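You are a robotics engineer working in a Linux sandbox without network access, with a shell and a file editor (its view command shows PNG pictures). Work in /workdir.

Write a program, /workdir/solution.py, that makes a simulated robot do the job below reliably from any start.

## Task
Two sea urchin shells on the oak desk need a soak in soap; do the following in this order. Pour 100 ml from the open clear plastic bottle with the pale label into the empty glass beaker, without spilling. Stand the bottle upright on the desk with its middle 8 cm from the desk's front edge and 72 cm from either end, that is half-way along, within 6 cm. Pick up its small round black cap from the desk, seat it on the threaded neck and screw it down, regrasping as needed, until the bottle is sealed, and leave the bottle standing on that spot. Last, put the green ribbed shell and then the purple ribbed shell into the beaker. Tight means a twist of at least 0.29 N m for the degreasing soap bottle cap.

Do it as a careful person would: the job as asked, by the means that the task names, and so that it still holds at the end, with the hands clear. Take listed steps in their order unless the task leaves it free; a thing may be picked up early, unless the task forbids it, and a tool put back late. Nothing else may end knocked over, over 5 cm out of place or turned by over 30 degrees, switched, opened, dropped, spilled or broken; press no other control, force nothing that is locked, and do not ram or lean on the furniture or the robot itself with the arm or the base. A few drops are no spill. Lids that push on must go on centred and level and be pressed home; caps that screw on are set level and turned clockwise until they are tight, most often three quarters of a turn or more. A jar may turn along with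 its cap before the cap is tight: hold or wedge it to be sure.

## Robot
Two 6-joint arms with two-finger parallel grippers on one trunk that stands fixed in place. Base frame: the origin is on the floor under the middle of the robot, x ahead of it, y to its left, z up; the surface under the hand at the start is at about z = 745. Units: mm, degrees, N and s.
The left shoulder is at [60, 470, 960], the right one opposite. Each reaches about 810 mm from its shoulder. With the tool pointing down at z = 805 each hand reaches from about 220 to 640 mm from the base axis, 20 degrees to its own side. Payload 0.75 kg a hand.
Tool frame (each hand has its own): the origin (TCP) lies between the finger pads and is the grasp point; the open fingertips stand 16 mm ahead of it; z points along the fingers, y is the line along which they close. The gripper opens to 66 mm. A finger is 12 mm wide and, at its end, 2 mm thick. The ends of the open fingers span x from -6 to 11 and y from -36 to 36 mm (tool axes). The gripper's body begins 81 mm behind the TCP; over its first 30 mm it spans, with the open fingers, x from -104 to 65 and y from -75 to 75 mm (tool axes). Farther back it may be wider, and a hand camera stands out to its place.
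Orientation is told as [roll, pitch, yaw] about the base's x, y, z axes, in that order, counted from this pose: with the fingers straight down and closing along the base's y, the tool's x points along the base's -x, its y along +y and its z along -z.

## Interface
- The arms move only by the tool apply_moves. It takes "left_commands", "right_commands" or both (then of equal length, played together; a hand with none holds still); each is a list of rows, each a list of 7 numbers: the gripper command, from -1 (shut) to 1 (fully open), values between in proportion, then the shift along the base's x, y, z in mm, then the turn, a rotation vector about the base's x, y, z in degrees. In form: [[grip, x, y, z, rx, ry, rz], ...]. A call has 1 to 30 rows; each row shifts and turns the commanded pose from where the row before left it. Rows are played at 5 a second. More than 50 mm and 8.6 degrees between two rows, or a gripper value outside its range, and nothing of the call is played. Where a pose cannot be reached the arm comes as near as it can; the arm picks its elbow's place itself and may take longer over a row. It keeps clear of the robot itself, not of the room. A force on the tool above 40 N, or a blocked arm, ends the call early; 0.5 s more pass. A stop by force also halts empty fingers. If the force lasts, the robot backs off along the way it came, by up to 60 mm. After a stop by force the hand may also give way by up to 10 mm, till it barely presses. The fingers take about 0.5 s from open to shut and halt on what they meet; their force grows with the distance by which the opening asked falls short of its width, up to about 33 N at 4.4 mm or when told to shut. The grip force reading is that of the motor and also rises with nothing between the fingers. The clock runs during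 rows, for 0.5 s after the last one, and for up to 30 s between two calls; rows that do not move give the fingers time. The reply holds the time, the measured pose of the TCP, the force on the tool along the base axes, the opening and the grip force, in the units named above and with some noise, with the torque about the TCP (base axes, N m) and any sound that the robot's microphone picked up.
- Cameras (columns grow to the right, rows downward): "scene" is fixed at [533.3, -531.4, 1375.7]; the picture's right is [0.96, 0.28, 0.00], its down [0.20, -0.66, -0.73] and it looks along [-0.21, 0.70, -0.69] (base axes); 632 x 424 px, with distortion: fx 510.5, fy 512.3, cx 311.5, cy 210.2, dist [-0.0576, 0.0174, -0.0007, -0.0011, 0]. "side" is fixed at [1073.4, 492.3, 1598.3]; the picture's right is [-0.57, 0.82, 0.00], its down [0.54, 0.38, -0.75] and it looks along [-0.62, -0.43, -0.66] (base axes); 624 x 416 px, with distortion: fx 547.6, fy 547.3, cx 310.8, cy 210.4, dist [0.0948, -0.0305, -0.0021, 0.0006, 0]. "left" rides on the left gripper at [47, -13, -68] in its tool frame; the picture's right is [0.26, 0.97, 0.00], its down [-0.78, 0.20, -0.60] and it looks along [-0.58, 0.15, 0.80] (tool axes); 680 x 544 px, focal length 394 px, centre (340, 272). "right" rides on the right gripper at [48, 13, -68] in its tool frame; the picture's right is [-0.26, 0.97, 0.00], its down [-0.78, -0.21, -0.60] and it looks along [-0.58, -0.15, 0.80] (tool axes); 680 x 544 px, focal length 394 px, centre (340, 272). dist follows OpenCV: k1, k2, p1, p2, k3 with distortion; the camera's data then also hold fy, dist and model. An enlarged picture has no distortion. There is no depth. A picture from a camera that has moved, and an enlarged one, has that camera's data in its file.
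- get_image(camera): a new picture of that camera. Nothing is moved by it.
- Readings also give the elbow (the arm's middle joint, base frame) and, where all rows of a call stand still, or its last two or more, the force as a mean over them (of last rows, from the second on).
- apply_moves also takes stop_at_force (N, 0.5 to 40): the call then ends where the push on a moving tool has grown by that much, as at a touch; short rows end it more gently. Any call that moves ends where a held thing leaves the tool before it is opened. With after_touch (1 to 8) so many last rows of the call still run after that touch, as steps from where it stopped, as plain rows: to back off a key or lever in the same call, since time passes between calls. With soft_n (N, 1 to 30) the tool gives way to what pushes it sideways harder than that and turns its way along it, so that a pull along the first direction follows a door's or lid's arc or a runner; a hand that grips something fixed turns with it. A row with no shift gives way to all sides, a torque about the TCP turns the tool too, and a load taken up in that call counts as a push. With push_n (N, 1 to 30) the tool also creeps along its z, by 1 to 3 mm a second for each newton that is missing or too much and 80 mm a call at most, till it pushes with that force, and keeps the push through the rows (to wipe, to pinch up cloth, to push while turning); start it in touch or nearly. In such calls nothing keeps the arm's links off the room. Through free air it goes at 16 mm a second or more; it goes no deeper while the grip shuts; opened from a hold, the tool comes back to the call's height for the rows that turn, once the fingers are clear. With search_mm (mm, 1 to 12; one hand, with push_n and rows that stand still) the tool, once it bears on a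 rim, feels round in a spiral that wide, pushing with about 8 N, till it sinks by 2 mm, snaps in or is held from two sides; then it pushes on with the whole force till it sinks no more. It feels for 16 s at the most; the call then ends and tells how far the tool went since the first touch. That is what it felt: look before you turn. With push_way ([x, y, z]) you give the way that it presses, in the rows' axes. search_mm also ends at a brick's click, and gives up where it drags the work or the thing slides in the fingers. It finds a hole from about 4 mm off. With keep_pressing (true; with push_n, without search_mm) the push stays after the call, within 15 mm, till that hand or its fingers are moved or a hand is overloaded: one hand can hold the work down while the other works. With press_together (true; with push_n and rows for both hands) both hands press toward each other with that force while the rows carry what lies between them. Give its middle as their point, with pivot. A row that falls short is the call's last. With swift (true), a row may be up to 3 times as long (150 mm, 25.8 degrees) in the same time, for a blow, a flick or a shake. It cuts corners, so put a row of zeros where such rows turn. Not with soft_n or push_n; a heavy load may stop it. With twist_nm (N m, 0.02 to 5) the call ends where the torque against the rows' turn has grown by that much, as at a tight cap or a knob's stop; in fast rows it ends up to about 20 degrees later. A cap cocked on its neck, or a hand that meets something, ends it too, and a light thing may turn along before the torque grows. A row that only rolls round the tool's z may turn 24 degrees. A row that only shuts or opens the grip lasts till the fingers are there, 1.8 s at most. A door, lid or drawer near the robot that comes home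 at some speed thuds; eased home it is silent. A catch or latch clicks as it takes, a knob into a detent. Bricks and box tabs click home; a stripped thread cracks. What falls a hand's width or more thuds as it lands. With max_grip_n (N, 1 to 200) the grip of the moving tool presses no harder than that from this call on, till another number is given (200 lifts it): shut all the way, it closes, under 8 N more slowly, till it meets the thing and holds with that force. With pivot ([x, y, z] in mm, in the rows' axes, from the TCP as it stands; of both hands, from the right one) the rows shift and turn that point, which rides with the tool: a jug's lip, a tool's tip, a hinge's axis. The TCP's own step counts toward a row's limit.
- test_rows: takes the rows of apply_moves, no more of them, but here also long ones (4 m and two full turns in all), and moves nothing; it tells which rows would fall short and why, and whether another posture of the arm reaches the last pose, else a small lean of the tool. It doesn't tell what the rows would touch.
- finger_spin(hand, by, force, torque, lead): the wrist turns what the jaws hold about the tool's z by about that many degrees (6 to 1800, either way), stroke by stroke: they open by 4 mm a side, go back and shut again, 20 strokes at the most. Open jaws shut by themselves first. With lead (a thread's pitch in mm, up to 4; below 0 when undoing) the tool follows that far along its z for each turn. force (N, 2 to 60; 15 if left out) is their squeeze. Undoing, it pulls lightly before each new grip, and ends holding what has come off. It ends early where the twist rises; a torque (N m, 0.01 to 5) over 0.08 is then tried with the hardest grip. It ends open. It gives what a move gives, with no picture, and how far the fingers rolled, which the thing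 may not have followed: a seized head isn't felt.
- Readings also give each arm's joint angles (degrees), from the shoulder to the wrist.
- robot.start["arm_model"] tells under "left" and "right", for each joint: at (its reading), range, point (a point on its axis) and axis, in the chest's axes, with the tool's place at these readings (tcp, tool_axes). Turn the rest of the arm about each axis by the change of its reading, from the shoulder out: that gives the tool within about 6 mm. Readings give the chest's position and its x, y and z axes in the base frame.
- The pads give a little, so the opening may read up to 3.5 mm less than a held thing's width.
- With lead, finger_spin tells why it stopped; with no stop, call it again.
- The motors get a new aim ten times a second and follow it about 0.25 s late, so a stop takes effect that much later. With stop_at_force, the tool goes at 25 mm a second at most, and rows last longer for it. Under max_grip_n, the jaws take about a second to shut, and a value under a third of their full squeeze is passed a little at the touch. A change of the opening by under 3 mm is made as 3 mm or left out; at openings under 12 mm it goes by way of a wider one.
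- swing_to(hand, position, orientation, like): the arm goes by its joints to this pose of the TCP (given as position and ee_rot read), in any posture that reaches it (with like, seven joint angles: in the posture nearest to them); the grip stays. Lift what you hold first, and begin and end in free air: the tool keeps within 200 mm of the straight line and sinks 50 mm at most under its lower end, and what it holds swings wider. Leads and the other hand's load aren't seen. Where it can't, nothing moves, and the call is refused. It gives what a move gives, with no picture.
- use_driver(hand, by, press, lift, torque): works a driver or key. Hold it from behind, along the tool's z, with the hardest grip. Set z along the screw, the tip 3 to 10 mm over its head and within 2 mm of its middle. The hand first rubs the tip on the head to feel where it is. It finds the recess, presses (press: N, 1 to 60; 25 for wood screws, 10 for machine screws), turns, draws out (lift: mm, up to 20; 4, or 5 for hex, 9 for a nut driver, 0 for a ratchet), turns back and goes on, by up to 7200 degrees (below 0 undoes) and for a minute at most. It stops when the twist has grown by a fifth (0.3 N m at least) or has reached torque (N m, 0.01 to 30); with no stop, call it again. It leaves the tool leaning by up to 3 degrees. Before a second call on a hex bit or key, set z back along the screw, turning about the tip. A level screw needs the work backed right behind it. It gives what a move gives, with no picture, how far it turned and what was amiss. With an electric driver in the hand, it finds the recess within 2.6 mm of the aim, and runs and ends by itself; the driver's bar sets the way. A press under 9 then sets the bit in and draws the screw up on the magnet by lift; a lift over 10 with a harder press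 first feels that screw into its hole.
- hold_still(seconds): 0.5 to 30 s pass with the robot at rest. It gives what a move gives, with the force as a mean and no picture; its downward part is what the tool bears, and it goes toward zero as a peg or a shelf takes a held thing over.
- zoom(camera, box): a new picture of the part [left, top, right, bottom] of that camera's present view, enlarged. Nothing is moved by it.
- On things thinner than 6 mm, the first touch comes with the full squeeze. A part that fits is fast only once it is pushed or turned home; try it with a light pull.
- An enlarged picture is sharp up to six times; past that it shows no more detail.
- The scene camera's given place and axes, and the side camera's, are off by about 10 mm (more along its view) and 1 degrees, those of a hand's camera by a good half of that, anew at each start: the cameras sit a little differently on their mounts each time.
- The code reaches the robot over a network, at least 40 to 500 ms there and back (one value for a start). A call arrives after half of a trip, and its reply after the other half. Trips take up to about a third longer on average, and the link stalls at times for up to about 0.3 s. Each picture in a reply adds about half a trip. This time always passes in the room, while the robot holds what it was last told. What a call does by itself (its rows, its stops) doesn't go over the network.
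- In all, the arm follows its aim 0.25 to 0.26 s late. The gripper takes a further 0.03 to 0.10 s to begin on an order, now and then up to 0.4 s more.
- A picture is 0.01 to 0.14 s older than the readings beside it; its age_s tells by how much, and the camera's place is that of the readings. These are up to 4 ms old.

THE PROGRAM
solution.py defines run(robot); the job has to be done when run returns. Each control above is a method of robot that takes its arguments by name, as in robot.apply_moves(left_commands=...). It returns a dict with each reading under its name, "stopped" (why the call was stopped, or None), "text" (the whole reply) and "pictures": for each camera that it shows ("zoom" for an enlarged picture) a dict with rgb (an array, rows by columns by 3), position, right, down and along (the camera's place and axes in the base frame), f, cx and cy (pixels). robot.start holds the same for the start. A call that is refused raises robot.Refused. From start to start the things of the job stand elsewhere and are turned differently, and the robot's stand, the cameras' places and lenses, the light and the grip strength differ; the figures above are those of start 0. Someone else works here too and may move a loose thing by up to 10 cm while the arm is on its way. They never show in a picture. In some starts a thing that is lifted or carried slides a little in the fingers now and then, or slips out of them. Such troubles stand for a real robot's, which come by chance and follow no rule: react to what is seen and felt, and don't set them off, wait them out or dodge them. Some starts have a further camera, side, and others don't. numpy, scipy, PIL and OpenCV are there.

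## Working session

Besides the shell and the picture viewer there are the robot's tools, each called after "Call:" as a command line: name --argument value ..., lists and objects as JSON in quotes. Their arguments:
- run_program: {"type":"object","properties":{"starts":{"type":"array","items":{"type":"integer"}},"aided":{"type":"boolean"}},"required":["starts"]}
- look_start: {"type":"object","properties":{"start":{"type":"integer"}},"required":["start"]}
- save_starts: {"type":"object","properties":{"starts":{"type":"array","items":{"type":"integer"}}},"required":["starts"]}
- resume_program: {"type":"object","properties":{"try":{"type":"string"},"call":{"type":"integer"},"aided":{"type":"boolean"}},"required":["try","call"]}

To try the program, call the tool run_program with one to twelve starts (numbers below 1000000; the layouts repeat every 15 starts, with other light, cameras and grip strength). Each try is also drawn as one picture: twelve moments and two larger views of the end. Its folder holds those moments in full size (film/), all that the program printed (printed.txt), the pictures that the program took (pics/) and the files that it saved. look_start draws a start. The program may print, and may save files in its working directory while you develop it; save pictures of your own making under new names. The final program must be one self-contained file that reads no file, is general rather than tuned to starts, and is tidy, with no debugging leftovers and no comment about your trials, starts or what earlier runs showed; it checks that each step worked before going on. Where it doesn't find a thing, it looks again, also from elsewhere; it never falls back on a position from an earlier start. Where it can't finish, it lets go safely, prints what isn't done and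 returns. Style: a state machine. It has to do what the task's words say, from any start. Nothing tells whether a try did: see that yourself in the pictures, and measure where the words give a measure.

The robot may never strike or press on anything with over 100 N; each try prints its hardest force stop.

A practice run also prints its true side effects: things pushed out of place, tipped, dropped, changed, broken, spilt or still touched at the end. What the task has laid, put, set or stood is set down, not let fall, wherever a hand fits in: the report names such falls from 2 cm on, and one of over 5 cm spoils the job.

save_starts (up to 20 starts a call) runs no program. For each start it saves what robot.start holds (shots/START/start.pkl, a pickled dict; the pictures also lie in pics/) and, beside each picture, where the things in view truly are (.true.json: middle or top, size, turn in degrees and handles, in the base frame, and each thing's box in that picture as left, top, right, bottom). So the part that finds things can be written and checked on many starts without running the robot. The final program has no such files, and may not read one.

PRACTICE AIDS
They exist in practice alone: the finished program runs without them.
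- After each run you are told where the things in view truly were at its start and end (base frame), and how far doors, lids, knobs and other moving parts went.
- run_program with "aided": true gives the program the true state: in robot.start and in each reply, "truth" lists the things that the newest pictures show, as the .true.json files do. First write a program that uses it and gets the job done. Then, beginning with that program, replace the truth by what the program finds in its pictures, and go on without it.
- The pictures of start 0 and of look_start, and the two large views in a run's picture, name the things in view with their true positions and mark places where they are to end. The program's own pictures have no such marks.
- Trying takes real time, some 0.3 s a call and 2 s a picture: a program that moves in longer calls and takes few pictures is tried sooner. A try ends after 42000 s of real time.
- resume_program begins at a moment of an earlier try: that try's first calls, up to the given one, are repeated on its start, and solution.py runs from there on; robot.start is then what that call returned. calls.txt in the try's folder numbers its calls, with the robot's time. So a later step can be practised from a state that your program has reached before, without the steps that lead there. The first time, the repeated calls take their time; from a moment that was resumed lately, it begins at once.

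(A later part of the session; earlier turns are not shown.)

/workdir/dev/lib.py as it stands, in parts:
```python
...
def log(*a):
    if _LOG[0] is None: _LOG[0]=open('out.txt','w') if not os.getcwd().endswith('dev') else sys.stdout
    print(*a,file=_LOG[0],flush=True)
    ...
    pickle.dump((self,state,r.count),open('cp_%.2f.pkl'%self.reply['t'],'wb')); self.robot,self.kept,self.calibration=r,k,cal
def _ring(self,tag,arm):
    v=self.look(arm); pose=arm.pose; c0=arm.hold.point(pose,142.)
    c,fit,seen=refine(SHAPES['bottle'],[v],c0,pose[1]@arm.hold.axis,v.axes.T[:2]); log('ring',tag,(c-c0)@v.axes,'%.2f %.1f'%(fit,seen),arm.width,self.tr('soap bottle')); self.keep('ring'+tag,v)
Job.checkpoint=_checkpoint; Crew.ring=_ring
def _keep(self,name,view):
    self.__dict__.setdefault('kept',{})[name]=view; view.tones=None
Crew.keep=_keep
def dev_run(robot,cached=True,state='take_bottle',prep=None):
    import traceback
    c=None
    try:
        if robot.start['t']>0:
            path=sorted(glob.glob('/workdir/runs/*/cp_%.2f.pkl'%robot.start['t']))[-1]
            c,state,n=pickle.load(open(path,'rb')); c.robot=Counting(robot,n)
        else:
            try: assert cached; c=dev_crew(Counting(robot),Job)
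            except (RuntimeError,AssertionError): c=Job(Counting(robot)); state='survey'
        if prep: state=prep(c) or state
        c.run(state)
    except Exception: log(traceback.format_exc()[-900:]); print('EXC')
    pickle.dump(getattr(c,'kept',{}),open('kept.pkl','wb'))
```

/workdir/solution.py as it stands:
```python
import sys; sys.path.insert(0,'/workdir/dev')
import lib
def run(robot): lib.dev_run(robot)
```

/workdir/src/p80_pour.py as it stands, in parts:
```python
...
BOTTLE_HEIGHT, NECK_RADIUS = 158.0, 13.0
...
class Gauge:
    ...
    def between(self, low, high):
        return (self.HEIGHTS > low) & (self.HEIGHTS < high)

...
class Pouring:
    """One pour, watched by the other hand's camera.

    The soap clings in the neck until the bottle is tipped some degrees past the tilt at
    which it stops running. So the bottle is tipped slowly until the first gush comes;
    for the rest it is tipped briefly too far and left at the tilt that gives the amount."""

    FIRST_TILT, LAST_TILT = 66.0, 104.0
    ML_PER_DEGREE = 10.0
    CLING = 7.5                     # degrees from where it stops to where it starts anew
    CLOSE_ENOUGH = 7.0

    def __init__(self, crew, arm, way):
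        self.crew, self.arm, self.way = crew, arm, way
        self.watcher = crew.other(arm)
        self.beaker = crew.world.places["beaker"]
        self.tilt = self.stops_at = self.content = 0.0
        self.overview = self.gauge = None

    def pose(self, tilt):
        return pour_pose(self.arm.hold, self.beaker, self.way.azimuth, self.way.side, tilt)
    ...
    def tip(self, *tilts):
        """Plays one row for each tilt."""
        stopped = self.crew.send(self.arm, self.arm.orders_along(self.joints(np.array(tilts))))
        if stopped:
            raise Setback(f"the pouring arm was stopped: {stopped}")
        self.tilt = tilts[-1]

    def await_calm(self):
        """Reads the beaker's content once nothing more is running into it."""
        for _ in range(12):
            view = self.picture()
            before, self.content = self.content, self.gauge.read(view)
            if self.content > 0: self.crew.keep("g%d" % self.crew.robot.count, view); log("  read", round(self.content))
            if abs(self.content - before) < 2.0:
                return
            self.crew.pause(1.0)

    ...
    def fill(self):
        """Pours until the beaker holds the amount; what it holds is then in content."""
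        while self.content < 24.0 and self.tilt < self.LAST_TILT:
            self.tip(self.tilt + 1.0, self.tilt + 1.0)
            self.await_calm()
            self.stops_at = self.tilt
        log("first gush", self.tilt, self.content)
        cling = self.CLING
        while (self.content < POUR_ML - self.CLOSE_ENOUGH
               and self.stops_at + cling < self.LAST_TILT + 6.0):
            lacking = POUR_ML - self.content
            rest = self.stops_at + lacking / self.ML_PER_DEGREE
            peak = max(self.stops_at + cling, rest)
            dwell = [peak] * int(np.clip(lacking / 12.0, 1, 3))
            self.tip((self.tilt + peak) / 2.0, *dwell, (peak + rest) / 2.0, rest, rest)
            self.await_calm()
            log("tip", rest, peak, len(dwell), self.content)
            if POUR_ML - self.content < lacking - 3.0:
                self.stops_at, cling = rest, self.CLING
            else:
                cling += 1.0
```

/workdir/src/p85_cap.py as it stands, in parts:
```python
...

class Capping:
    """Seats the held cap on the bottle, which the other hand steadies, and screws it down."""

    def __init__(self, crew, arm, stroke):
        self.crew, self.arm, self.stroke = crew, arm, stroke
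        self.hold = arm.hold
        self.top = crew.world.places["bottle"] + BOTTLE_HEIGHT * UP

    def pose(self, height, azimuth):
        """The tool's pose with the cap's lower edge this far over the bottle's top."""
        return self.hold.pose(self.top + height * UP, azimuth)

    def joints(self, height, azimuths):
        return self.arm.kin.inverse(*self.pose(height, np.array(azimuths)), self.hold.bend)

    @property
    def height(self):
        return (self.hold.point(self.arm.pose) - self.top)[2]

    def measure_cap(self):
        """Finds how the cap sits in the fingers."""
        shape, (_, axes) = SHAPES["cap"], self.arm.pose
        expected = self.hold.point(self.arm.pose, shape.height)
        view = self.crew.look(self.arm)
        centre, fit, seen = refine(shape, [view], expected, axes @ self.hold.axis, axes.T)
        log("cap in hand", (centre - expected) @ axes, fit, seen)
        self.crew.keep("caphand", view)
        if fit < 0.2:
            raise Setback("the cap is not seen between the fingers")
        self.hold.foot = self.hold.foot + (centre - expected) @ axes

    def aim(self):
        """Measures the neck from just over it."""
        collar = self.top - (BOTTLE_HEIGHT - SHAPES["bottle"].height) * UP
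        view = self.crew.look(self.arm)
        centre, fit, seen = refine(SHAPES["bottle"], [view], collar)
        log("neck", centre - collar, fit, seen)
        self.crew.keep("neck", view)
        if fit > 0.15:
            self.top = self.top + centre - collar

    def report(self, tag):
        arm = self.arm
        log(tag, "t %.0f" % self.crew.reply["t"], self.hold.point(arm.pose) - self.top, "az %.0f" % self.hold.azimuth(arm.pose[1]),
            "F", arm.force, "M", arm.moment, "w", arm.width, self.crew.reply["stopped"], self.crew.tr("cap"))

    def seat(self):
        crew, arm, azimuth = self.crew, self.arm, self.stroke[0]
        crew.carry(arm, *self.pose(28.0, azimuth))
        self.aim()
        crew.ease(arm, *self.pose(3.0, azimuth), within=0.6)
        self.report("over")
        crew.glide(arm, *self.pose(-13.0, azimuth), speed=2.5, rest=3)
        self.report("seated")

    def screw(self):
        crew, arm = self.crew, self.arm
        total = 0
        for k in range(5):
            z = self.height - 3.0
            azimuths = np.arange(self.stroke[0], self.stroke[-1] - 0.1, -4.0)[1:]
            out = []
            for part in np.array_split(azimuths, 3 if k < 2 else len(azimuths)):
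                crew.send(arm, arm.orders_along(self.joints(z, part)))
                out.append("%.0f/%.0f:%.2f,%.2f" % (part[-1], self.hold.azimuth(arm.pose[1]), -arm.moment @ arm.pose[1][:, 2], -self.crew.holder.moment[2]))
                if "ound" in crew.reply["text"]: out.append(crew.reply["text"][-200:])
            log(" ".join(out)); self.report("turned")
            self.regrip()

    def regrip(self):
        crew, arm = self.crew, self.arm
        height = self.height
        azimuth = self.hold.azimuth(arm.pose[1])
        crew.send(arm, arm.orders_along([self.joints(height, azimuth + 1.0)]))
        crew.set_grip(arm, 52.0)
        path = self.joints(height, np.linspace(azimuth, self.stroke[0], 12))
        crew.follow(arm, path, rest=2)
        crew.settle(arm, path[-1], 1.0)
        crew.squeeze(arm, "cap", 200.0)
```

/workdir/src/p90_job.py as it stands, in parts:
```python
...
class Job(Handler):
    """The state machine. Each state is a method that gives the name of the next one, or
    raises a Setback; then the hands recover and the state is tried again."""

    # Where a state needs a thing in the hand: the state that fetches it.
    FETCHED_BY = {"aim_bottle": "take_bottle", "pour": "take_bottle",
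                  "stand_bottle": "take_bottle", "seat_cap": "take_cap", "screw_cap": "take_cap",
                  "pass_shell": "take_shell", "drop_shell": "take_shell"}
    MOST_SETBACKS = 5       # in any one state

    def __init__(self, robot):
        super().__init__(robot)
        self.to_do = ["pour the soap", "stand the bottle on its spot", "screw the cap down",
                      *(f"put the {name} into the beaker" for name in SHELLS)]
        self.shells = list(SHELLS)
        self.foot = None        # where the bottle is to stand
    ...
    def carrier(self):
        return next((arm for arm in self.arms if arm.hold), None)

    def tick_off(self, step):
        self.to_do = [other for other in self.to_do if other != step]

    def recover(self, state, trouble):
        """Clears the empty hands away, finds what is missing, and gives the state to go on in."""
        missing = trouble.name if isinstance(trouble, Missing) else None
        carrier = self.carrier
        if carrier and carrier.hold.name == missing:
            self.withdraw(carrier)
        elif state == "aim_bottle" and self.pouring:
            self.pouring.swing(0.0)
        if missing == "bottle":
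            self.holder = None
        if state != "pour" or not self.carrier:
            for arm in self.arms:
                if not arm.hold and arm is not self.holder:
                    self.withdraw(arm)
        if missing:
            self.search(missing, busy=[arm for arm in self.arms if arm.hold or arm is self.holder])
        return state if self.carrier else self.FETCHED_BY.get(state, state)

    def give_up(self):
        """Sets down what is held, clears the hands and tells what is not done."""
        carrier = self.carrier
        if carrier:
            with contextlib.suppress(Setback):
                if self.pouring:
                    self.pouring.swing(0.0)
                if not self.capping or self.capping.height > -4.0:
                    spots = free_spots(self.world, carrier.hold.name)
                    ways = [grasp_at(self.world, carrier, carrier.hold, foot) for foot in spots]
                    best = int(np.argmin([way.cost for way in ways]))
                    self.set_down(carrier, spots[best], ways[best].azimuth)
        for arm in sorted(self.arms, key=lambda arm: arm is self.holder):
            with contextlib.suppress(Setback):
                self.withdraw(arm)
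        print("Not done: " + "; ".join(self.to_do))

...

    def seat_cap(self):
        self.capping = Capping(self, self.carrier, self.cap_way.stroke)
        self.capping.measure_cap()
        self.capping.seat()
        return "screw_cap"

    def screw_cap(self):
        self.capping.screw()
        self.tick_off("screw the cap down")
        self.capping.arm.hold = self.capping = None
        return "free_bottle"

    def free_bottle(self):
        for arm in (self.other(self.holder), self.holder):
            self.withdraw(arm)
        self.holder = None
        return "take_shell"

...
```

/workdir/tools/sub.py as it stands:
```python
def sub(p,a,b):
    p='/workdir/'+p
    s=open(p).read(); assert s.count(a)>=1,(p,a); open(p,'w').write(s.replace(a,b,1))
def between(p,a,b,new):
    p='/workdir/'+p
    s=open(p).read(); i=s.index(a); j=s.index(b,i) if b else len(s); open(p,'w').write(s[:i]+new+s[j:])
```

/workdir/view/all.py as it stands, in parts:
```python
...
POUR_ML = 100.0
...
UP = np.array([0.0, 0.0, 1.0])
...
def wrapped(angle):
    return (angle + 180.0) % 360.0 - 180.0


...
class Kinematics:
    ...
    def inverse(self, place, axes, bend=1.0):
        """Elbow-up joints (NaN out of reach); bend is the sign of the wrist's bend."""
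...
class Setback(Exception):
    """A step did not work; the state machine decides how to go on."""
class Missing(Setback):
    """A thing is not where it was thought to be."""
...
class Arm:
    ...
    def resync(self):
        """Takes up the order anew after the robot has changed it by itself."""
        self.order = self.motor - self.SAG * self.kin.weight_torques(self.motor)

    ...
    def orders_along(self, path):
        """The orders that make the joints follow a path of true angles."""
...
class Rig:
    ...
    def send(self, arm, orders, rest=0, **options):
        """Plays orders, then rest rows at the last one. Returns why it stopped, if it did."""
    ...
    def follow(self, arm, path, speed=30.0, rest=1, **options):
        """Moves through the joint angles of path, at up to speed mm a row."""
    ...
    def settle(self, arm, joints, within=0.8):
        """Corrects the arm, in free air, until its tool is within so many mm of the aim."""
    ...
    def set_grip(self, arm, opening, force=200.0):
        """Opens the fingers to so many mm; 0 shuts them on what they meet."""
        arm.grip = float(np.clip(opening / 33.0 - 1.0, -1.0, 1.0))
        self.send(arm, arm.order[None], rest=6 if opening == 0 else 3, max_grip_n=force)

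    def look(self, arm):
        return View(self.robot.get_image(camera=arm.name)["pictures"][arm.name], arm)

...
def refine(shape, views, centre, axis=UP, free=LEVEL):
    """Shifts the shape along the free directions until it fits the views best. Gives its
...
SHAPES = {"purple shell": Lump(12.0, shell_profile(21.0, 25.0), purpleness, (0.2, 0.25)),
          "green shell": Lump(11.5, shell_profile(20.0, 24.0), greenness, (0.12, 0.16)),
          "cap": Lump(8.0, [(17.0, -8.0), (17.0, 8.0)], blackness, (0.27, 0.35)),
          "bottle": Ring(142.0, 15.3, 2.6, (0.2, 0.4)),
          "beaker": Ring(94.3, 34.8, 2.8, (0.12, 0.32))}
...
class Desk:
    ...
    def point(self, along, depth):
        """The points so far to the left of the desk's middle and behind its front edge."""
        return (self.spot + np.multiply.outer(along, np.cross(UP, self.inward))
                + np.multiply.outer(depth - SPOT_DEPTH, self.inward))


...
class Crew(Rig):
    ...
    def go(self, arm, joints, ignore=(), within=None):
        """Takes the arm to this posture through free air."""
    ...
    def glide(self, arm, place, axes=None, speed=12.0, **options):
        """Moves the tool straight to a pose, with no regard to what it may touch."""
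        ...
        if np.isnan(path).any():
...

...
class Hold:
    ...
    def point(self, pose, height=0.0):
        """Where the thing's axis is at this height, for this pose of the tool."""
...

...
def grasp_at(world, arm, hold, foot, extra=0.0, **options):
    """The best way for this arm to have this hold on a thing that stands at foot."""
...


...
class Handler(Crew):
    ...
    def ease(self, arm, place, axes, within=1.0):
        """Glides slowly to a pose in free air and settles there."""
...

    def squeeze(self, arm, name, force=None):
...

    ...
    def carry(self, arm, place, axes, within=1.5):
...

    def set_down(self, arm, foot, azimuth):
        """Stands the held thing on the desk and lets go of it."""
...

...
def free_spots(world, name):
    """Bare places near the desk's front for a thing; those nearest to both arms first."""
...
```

```bash
cd /workdir && for d in runs/006_* runs/01[0-6]_*; do echo $d $(stat -c %y $d/solution.py | cut -c9-19) $(stat -c %y $d/pics | cut -c9-19) $(stat -c %y $d/printed.txt | cut -c9-19) $(tail -1 $d/calls.txt); done
```

```text
runs/006_start0 02 15:11:54 02 15:13:44 02 15:11:54 44 84.9 s swing_to
runs/006_start1 02 15:11:25 02 15:13:24 02 15:11:26 44 91.5 s swing_to
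runs/006_start10 02 15:11:51 02 15:13:56 02 15:11:51 44 96.3 s swing_to
runs/006_start11 02 15:11:27 02 15:13:28 02 15:11:27 44 91.3 s swing_to
runs/006_start2 02 15:11:03 02 15:13:03 02 15:11:03 44 89.9 s swing_to
runs/006_start3 02 15:11:27 02 15:13:18 02 15:11:27 44 83.3 s swing_to
runs/006_start4 02 15:11:54 02 15:13:49 02 15:11:54 44 86.2 s swing_to
runs/006_start5 02 15:11:53 02 15:13:49 02 15:11:53 44 84.1 s swing_to
runs/006_start6 02 15:11:27 02 15:13:34 02 15:11:27 44 99.0 s swing_to
runs/006_start7 02 15:11:03 02 15:12:57 02 15:11:04 44 88.3 s swing_to
runs/006_start8 02 15:11:03 02 15:12:53 02 15:11:03 44 85.7 s swing_to
runs/006_start9 02 15:11:03 02 15:13:05 02 15:11:03 44 94.6 s swing_to
runs/010_start1 02 21:00:25 02 21:01:42 02 21:01:58 27 49.3 s apply_moves
runs/011_start1 02 21:03:25 02 21:11:54 02 21:03:25 74 114.9 s get_image
runs/012_start1 02 21:14:23 02 21:27:59 02 21:14:23 181 164.8 s get_image
runs/013_start0 02 21:35:40 02 21:51:39 02 21:35:40 120 135.6 s get_image
runs/013_start1 02 21:35:39 02 21:50:42 02 21:35:39 98 121.0 s get_image
runs/013_start4 02 21:35:39 02 21:47:15 02 21:47:15 106 107.8 s zoom
runs/013_start6 02 21:35:39 02 21:37:14 02 21:37:50 24 55.6 s apply_moves
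runs/014_start1 02 21:59:09 02 21:59:45 02 21:59:09 9 23.5 s get_image
runs/015_start1 02 22:00:55 02 22:01:37 02 22:00:55 20 45.6 s apply_moves
runs/016_start1 02 22:04:08 02 22:29:40 02 22:04:08 238 422.6 s get_image
```

```bash
cd /workdir && grep -h -E "^(first gush|tip|end read)" runs/016_start1/out.txt; for s in 0 1 4; do echo == $s; grep -v -E "spot|confirm" runs/013_start$s/out.txt | cut -c1-110 | tail -42 | awk '{printf "%s | ", $0} END {print ""}' | cut -c1-1800; done
```

```text
first gush 90.0 83.055
tip 91.6945 97.5 1 82.2075
tip 91.77925 98.5 1 81.36
tip 91.864 99.5 1 78.81750000000001
tip 92.11825 100.5 1 87.2925
tip 93.38900000000001 99.61825 1 94.0725
== 0
ring (array([461.35, -37.85, 884.52]), np.float64(0.5083595422598032), np.float64(1.0)) [461.55 -38.65 742.52] | width 53.0 32.7 [ 0.95 -0.51  0.89] | [ 0.21  0.23 40.19] | way -33.29224360851388 -1.0 | vantages 698 | obs 20.000000000000007 212.1420319500782 [493.51 -34.34 840.55] [43.38 54.88 59.64  4.   17.53 -4.9 ] | step 89.0 89.5 [16, 33, 46, 49, 49] | kick 7.5 2 3 92.0 92.6 [73, 83, 87, 84] | kick 7.5 0 1 93.0 93.8 [84, 85] | kick 7.5 1 2 95.0 96.1 [104, 113, 117, 113] | kick 7.5 0 1 96.0 96.8 [115, 113] | kick 9 0 1 97.0 97.8 [127, 135, 137, 133] | kick 7.5 1 2 99.0 99.8 [146, 150, 152, 147] | 
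== 1
ring (array([391.6 ,  89.4 , 887.33]), np.float64(0.6652538592998798), np.float64(1.0)) [389.8   90.5  745.33] | width 54.2 27.1 [-0.27  0.22 -0.68] | [ 0.23  0.64 39.62] | way -15.274320620115088 -1.0 | vantages 288 | obs 20.000000000000014 331.4615916691598 [502.85  48.65 885.97] [ 50.84  57.81  59.11 -63.38 -16.89 -40.57] | step 89.0 89.1 [18, 19] | step 90.0 90.0 [19, 19] | step 91.0 91.2 [19, 19] | step 92.0 92.0 [19, 19] | step 93.0 93.2 [19, 19] | step 94.0 94.0 [19, 19] | step 95.0 95.1 [19, 19] | step 96.0 96.0 [19, 19] | step 97.0 96.8 [19, 19] | kick 7.5 2 3 100.0 100.3 [19, 19] | 
== 4
ring (array([441.65, 247.65, 886.7 ]), np.float64(0.6580579464252179), np.float64(1.0)) [439.05 251.75 744.7 ] | width 54.0 24.0 [ 1.04 -0.23 -0.68] | [ 0.16  0.97 39.63] | way -35.598066129965176 -1.0 | vantages 815 | obs 20.000000000000004 212.14203195007826 [526.4  -51.79 842.9 ] [  39.44   55.42   59.78   57.75   33.62 -114 | step 84.0 83.9 [6, 15, 15] | step 85.0 84.7 [16, 16] | step 86.0 86.0 [16, 15] | step 87.0 86.9 [15, 16] | step 88.0 88.0 [15, 16] | step 89.0 88.9 [16, 16] | step 90.0 89.9 [18, 39, 48, 53, 55, 53] | kick 7.5 2 3 93.0 93.3 [85, 91, 89] | kick 7.5 0 1 94.0 94.0 [90, 91] | kick 7.5 1 2 96.0 96.3 [107, 113, 118, 108] | kick 7.5 0 1 97.0 97.1 [108, 116, 118, 114] | 
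```

```bash
cd /workdir && python3 - <<'EOF'
import numpy as np
z=np.arange(1.5,158,0.5); r=np.interp(z,[0,112,138,158],[27.3,27.3,11.5,11.5])
def V(t,head):
    t=np.radians(t)
    # height of point (y up in tilt plane, z): h = z cos t + y sin t ; lip y=-11.5
    level=158*np.cos(t)-11.5*np.sin(t)+head
    y=np.clip((level-z*np.cos(t))/np.sin(t),-r,r)
    a=r*r*np.arccos(-y/r)+y*np.sqrt(r*r-y*y)
    return a.sum()*0.5/1000
for head in (0,4,8,12,16):
    print(head,[round(V(t,head)) for t in range(76,108,2)])
print(list(range(76,108,2)))
EOF
```

```text
0 [219, 199, 178, 156, 133, 111, 89, 68, 48, 31, 17, 9, 5, 2, 1, 0]
4 [242, 226, 206, 185, 162, 140, 117, 95, 73, 54, 36, 23, 14, 9, 6, 3]
8 [262, 250, 233, 213, 192, 169, 147, 124, 102, 80, 60, 43, 30, 21, 15, 11]
12 [278, 269, 257, 240, 220, 199, 176, 154, 131, 109, 88, 68, 51, 38, 29, 22]
16 [290, 284, 276, 264, 247, 227, 206, 184, 161, 138, 116, 95, 76, 59, 46, 37]
[76, 78, 80, 82, 84, 86, 88, 90, 92, 94, 96, 98, 100, 102, 104, 106]
```

```bash
cd /workdir/tools && python3 - <<'EOF'
from sub import sub, between
between('src/p85_cap.py','class Capping:',None,'''class Capping:
    """Seats the held cap on the bottle, which the other hand steadies, and screws it down."""

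    SEATED = -6.0           # a cap that is lower than this has slid over the neck
    FIRM, TIGHT = 0.33, 0.55    # twists as read, which includes some of the wrist's friction
    MOST_TURN = 900.0

    def __init__(self, crew, arm, stroke):
        self.crew, self.arm, self.stroke = crew, arm, stroke
        self.hold = arm.hold
        self.top = crew.world.places["bottle"] + BOTTLE_HEIGHT * UP
        self.cap_height = None      # once it sits on the neck
        self.turned = self.turned_firmly = 0.0

    def pose(self, height, azimuth):
        """The tool's pose with the cap's lower edge this far over the bottle's top."""
        return self.hold.pose(self.top + height * UP, azimuth)

    def joints(self, height, azimuths):
        return self.arm.kin.inverse(*self.pose(height, np.array(azimuths)), self.hold.bend)

    @property
    def height(self):
        return (self.hold.point(self.arm.pose) - self.top)[2]

    @property
    def twist(self):
        """The torque with which the cap resists being turned."""
        along = self.arm.pose[1][:, 2]
        return self.arm.moment @ along / along[2]

    def measure_cap(self, view, least_fit):
        """Finds how the cap sits in the fingers; tells whether it was seen."""
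        shape, (_, axes) = SHAPES["cap"], self.arm.pose
        expected = self.hold.point(self.arm.pose, shape.height)
        centre, fit, seen = refine(shape, [view], expected, axes @ self.hold.axis, axes.T)
        log("cap in hand", (centre - expected) @ axes, "%.2f %.1f" % (fit, seen))
        if fit > least_fit:
            self.hold.foot = self.hold.foot + (centre - expected) @ axes
        return fit > least_fit

    def measure_neck(self, view):
        collar = self.top - (BOTTLE_HEIGHT - SHAPES["bottle"].height) * UP
        centre, fit, seen = refine(SHAPES["bottle"], [view], collar)
        log("neck", centre - collar, "%.2f %.1f" % (fit, seen))
        if fit > 0.15:
            self.top = self.top + centre - collar

    def report(self, tag):
        arm = self.arm
        log(tag, "t %.0f" % self.crew.reply["t"], self.hold.point(arm.pose) - self.top, "az %.0f" % self.hold.azimuth(arm.pose[1]),
            "w", arm.width, self.crew.reply["stopped"], self.crew.tr("bottle"))

    def seat(self):
        crew, arm, azimuth = self.crew, self.arm, self.stroke[0]
        view = crew.look(arm); crew.keep("caphand", view)
        if not self.measure_cap(view, 0.2):
            raise Missing("cap", "is not seen between the fingers")
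        crew.carry(arm, *self.pose(28.0, azimuth))
        view = crew.look(arm); crew.keep("neck", view)
        self.measure_cap(view, 0.3)
        self.measure_neck(view)
        crew.ease(arm, *self.pose(3.0, azimuth), within=0.6)
        self.report("over")
        crew.glide(arm, *self.pose(-13.0, azimuth), speed=2.5, rest=3)
        self.report("seated")
        if self.height > self.SEATED:
            crew.send(arm, arm.order[None], rest=3, push_n=10.0, search_mm=6.0, push_way=[0, 0, -1])
            log(crew.reply["text"][-400:])
            arm.resync()
            self.report("searched")
            if self.height > self.SEATED:
                crew.glide(arm, *self.pose(28.0, azimuth), rest=2)
                raise Setback("the cap does not slide over the neck")
            self.top[:2] = self.hold.point(arm.pose)[:2]
        arm.hold, self.cap_height = None, self.height

    def regrip(self):
        """Takes hold of the cap on the neck at the start of a stroke."""
        crew, arm = self.crew, self.arm
        crew.set_grip(arm, 52.0)
        if np.linalg.norm(self.hold.point(arm.pose) - self.top) > 25.0:
            crew.go(arm, self.joints(35.0, self.stroke[0]), within=2.0)
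            crew.ease(arm, *self.pose(self.cap_height, self.stroke[0]))
        now = self.stroke[0] + wrapped(self.hold.azimuth(arm.pose[1]) - self.stroke.mean()) + (
            self.stroke.mean() - self.stroke[0])
        path = self.joints(self.cap_height, np.linspace(now, self.stroke[0], 12))
        crew.follow(arm, path, rest=2)
        crew.settle(arm, path[-1], 1.0)
        crew.squeeze(arm, "cap", 200.0)

    def turn(self):
        """One stroke, pressing lightly; tells whether the cap is tight. If the fingers
        are too weak for TIGHT, they slip on the cap at a twist that is still enough."""
        azimuths, twist, before = np.arange(self.stroke[0] - 5.0, self.stroke[-1] - 1.0, -5.0), 0.0, 0.0
        path = self.joints(self.cap_height - 3.0, azimuths)
        trace = []
        while len(path) and not (before > 0.2 and twist > self.TIGHT) and self.turned_firmly < 25.0:
            part, path = np.split(path, [1 if twist > 0.2 else 3])
            stopped = self.crew.send(self.arm, self.arm.orders_along(part))
            if stopped:
                raise Setback(f"the turning arm was stopped: {stopped}")
            before, twist = twist, self.twist
            self.turned += 5.0 * len(part)
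            self.turned_firmly += 5.0 * (twist > self.FIRM)
            trace.append("%.0f:%.2f" % (self.turned, twist))
        log(*trace); self.report("turned")
        self.cap_height = max(self.height, self.cap_height - 1.3)
        return (before > 0.2 and twist > self.TIGHT) or self.turned_firmly >= 25.0

    def screw(self):
        while self.turned < self.MOST_TURN:
            self.regrip()
            if self.turn():
                self.crew.set_grip(self.arm, 52.0)
                self.crew.keep("tight", self.crew.look(self.arm))
                return
        raise Setback("the cap does not get tight")
''')
sub('src/p85_cap.py','''        now = self.stroke[0] + wrapped(self.hold.azimuth(arm.pose[1]) - self.stroke.mean()) + (
            self.stroke.mean() - self.stroke[0])
''','''        now = self.stroke.mean() + wrapped(self.hold.azimuth(arm.pose[1]) - self.stroke.mean())
''')
between('src/p90_job.py','    def seat_cap(','    def free_bottle','''    def seat_cap(self):
        capping = Capping(self, self.carrier, self.cap_way.stroke)
        capping.seat()
        self.capping = capping
        return "screw_cap"

    def screw_cap(self):
        self.capping.screw()
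        self.tick_off("screw the cap down")
        return "free_bottle"

''')
sub('src/p90_job.py','''"seat_cap": "take_cap", "screw_cap": "take_cap",
''','''"seat_cap": "take_cap",
''')
sub('src/p90_job.py','''        missing = trouble.name if isinstance(trouble, Missing) else None
''','''        missing = trouble.name if isinstance(trouble, Missing) and state != "screw_cap" else None
''')
sub('src/p90_job.py','''                if not self.capping or self.capping.height > -4.0:
                    spots = free_spots(self.world, carrier.hold.name)
                    ways = [grasp_at(self.world, carrier, carrier.hold, foot) for foot in spots]
                    best = int(np.argmin([way.cost for way in ways]))
                    self.set_down(carrier, spots[best], ways[best].azimuth)
''','''                spots = free_spots(self.world, carrier.hold.name)
                ways = [grasp_at(self.world, carrier, carrier.hold, foot) for foot in spots]
                best = int(np.argmin([way.cost for way in ways]))
                self.set_down(carrier, spots[best], ways[best].azimuth)
''')
between('src/p80_pour.py','        cling = self.CLING\n',None,'''        if self.content < POUR_ML - 35.0:
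            rest = self.stops_at + (POUR_ML - 12.0 - self.content) / self.ML_PER_DEGREE
            self.gush(max(self.stops_at + self.CLING, rest), 3, rest)
        cling = self.CLING - 0.7
        while self.content < POUR_ML - self.CLOSE_ENOUGH and self.stops_at < self.LAST_TILT and cling < 14.0:
            gain = self.gush(self.stops_at + cling, 1, self.stops_at - 2.0)
            cling += 0.7 * (gain < 2.5)

    def gush(self, peak, rows, rest):
        """Tips the bottle to peak for so many rows, then back to rest; gives the gain in ml."""
        before = self.content
        self.tip((self.tilt + peak) / 2.0, *[peak] * rows, (peak + rest) / 2.0, rest, rest)
        self.await_calm()
        log("tip", "%.1f %.1f %.1f" % (self.stops_at, peak - self.stops_at, rest), rows, round(self.content))
        self.stops_at += (self.content - before) / self.ML_PER_DEGREE
        return self.content - before
''')
sub('src/p80_pour.py','CLOSE_ENOUGH = 7.0','CLOSE_ENOUGH = 5.0')
sub('src/p80_pour.py','FIRST_TILT, LAST_TILT = 66.0, 104.0','FIRST_TILT, LAST_TILT = 70.0, 104.0')
sub('src/p80_pour.py','ML_PER_DEGREE = 10.0','ML_PER_DEGREE = 10.5')
sub('src/p80_pour.py','''            if self.content > 0: self.crew.keep("g%d" % self.crew.robot.count, view); log("  read", round(self.content))
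            if abs(self.content - before) < 2.0:
''','''            if self.content > 0: self.crew.keep("g%d" % self.crew.robot.count, view); self.reads.append(round(self.content))
            if abs(self.content - before) < 2.0:
''')
sub('src/p80_pour.py','''        self.overview = self.gauge = None
''','''        self.overview = self.gauge = None
        self.reads = []
''')
sub('src/p80_pour.py','''rows, round(self.content))
''','''rows, self.reads); self.reads = []
''')
sub('src/p80_pour.py','''log("first gush", self.tilt, self.content)''','''log("first gush", self.tilt, self.reads); self.reads = []''')
between('dev/lib.py','def _ring(','Job.checkpoint','''def _ring(self,tag,arm):
    t=self.tr('soap bottle'); c=arm.hold.point(arm.pose,79.)
    if t:
        k=min(t,key=lambda k:np.linalg.norm(c-k)); ax=arm.pose[1]@arm.hold.axis
        log('truth',tag,np.array(k)-c,'tilt',t[k]['tilt'],'vs %.0f'%np.degrees(np.arccos(ax[2])),'w',arm.width)
    v=self.look(arm); self.keep('own'+tag,v); self.kept['hold'+tag]=(copy.copy(arm.hold),arm.pose)
''')
sub('dev/lib.py',"    except Exception: log(traceback","        if 'truth' not in robot.start: pass\n    except Exception: log(traceback")
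sub('dev/lib.py',"    pickle.dump(getattr(c,'kept',{}),open('kept.pkl','wb'))","    pickle.dump(getattr(c,'kept',{}),open('kept.pkl','wb')); log('END')")
EOF
cd ../dev && python3 -c "import lib" && cat > ../solution.py <<'EOF'
import sys; sys.path.insert(0,'/workdir/dev')
import lib
def run(robot): lib.dev_run(robot,cached=False)
EOF
sed -n '/def fill/,$p' ../src/p80_pour.py
```

```text
    def fill(self):
        """Pours until the beaker holds the amount; what it holds is then in content."""
        while self.content < 24.0 and self.tilt < self.LAST_TILT:
            self.tip(self.tilt + 1.0, self.tilt + 1.0)
            self.await_calm()
            self.stops_at = self.tilt
        log("first gush", self.tilt, self.reads); self.reads = []
        if self.content < POUR_ML - 35.0:
            rest = self.stops_at + (POUR_ML - 12.0 - self.content) / self.ML_PER_DEGREE
            self.gush(max(self.stops_at + self.CLING, rest), 3, rest)
        cling = self.CLING - 0.7
        while self.content < POUR_ML - self.CLOSE_ENOUGH and self.stops_at < self.LAST_TILT and cling < 14.0:
            gain = self.gush(self.stops_at + cling, 1, self.stops_at - 2.0)
            cling += 0.7 * (gain < 2.5)

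    def gush(self, peak, rows, rest):
        """Tips the bottle to peak for so many rows, then back to rest; gives the gain in ml."""
        before = self.content
        self.tip((self.tilt + peak) / 2.0, *[peak] * rows, (peak + rest) / 2.0, rest, rest)
        self.await_calm()
        log("tip", "%.1f %.1f %.1f" % (self.stops_at, peak - self.stops_at, rest), rows, self.reads); self.reads = []
        self.stops_at += (self.content - before) / self.ML_PER_DEGREE
        return self.content - before
```

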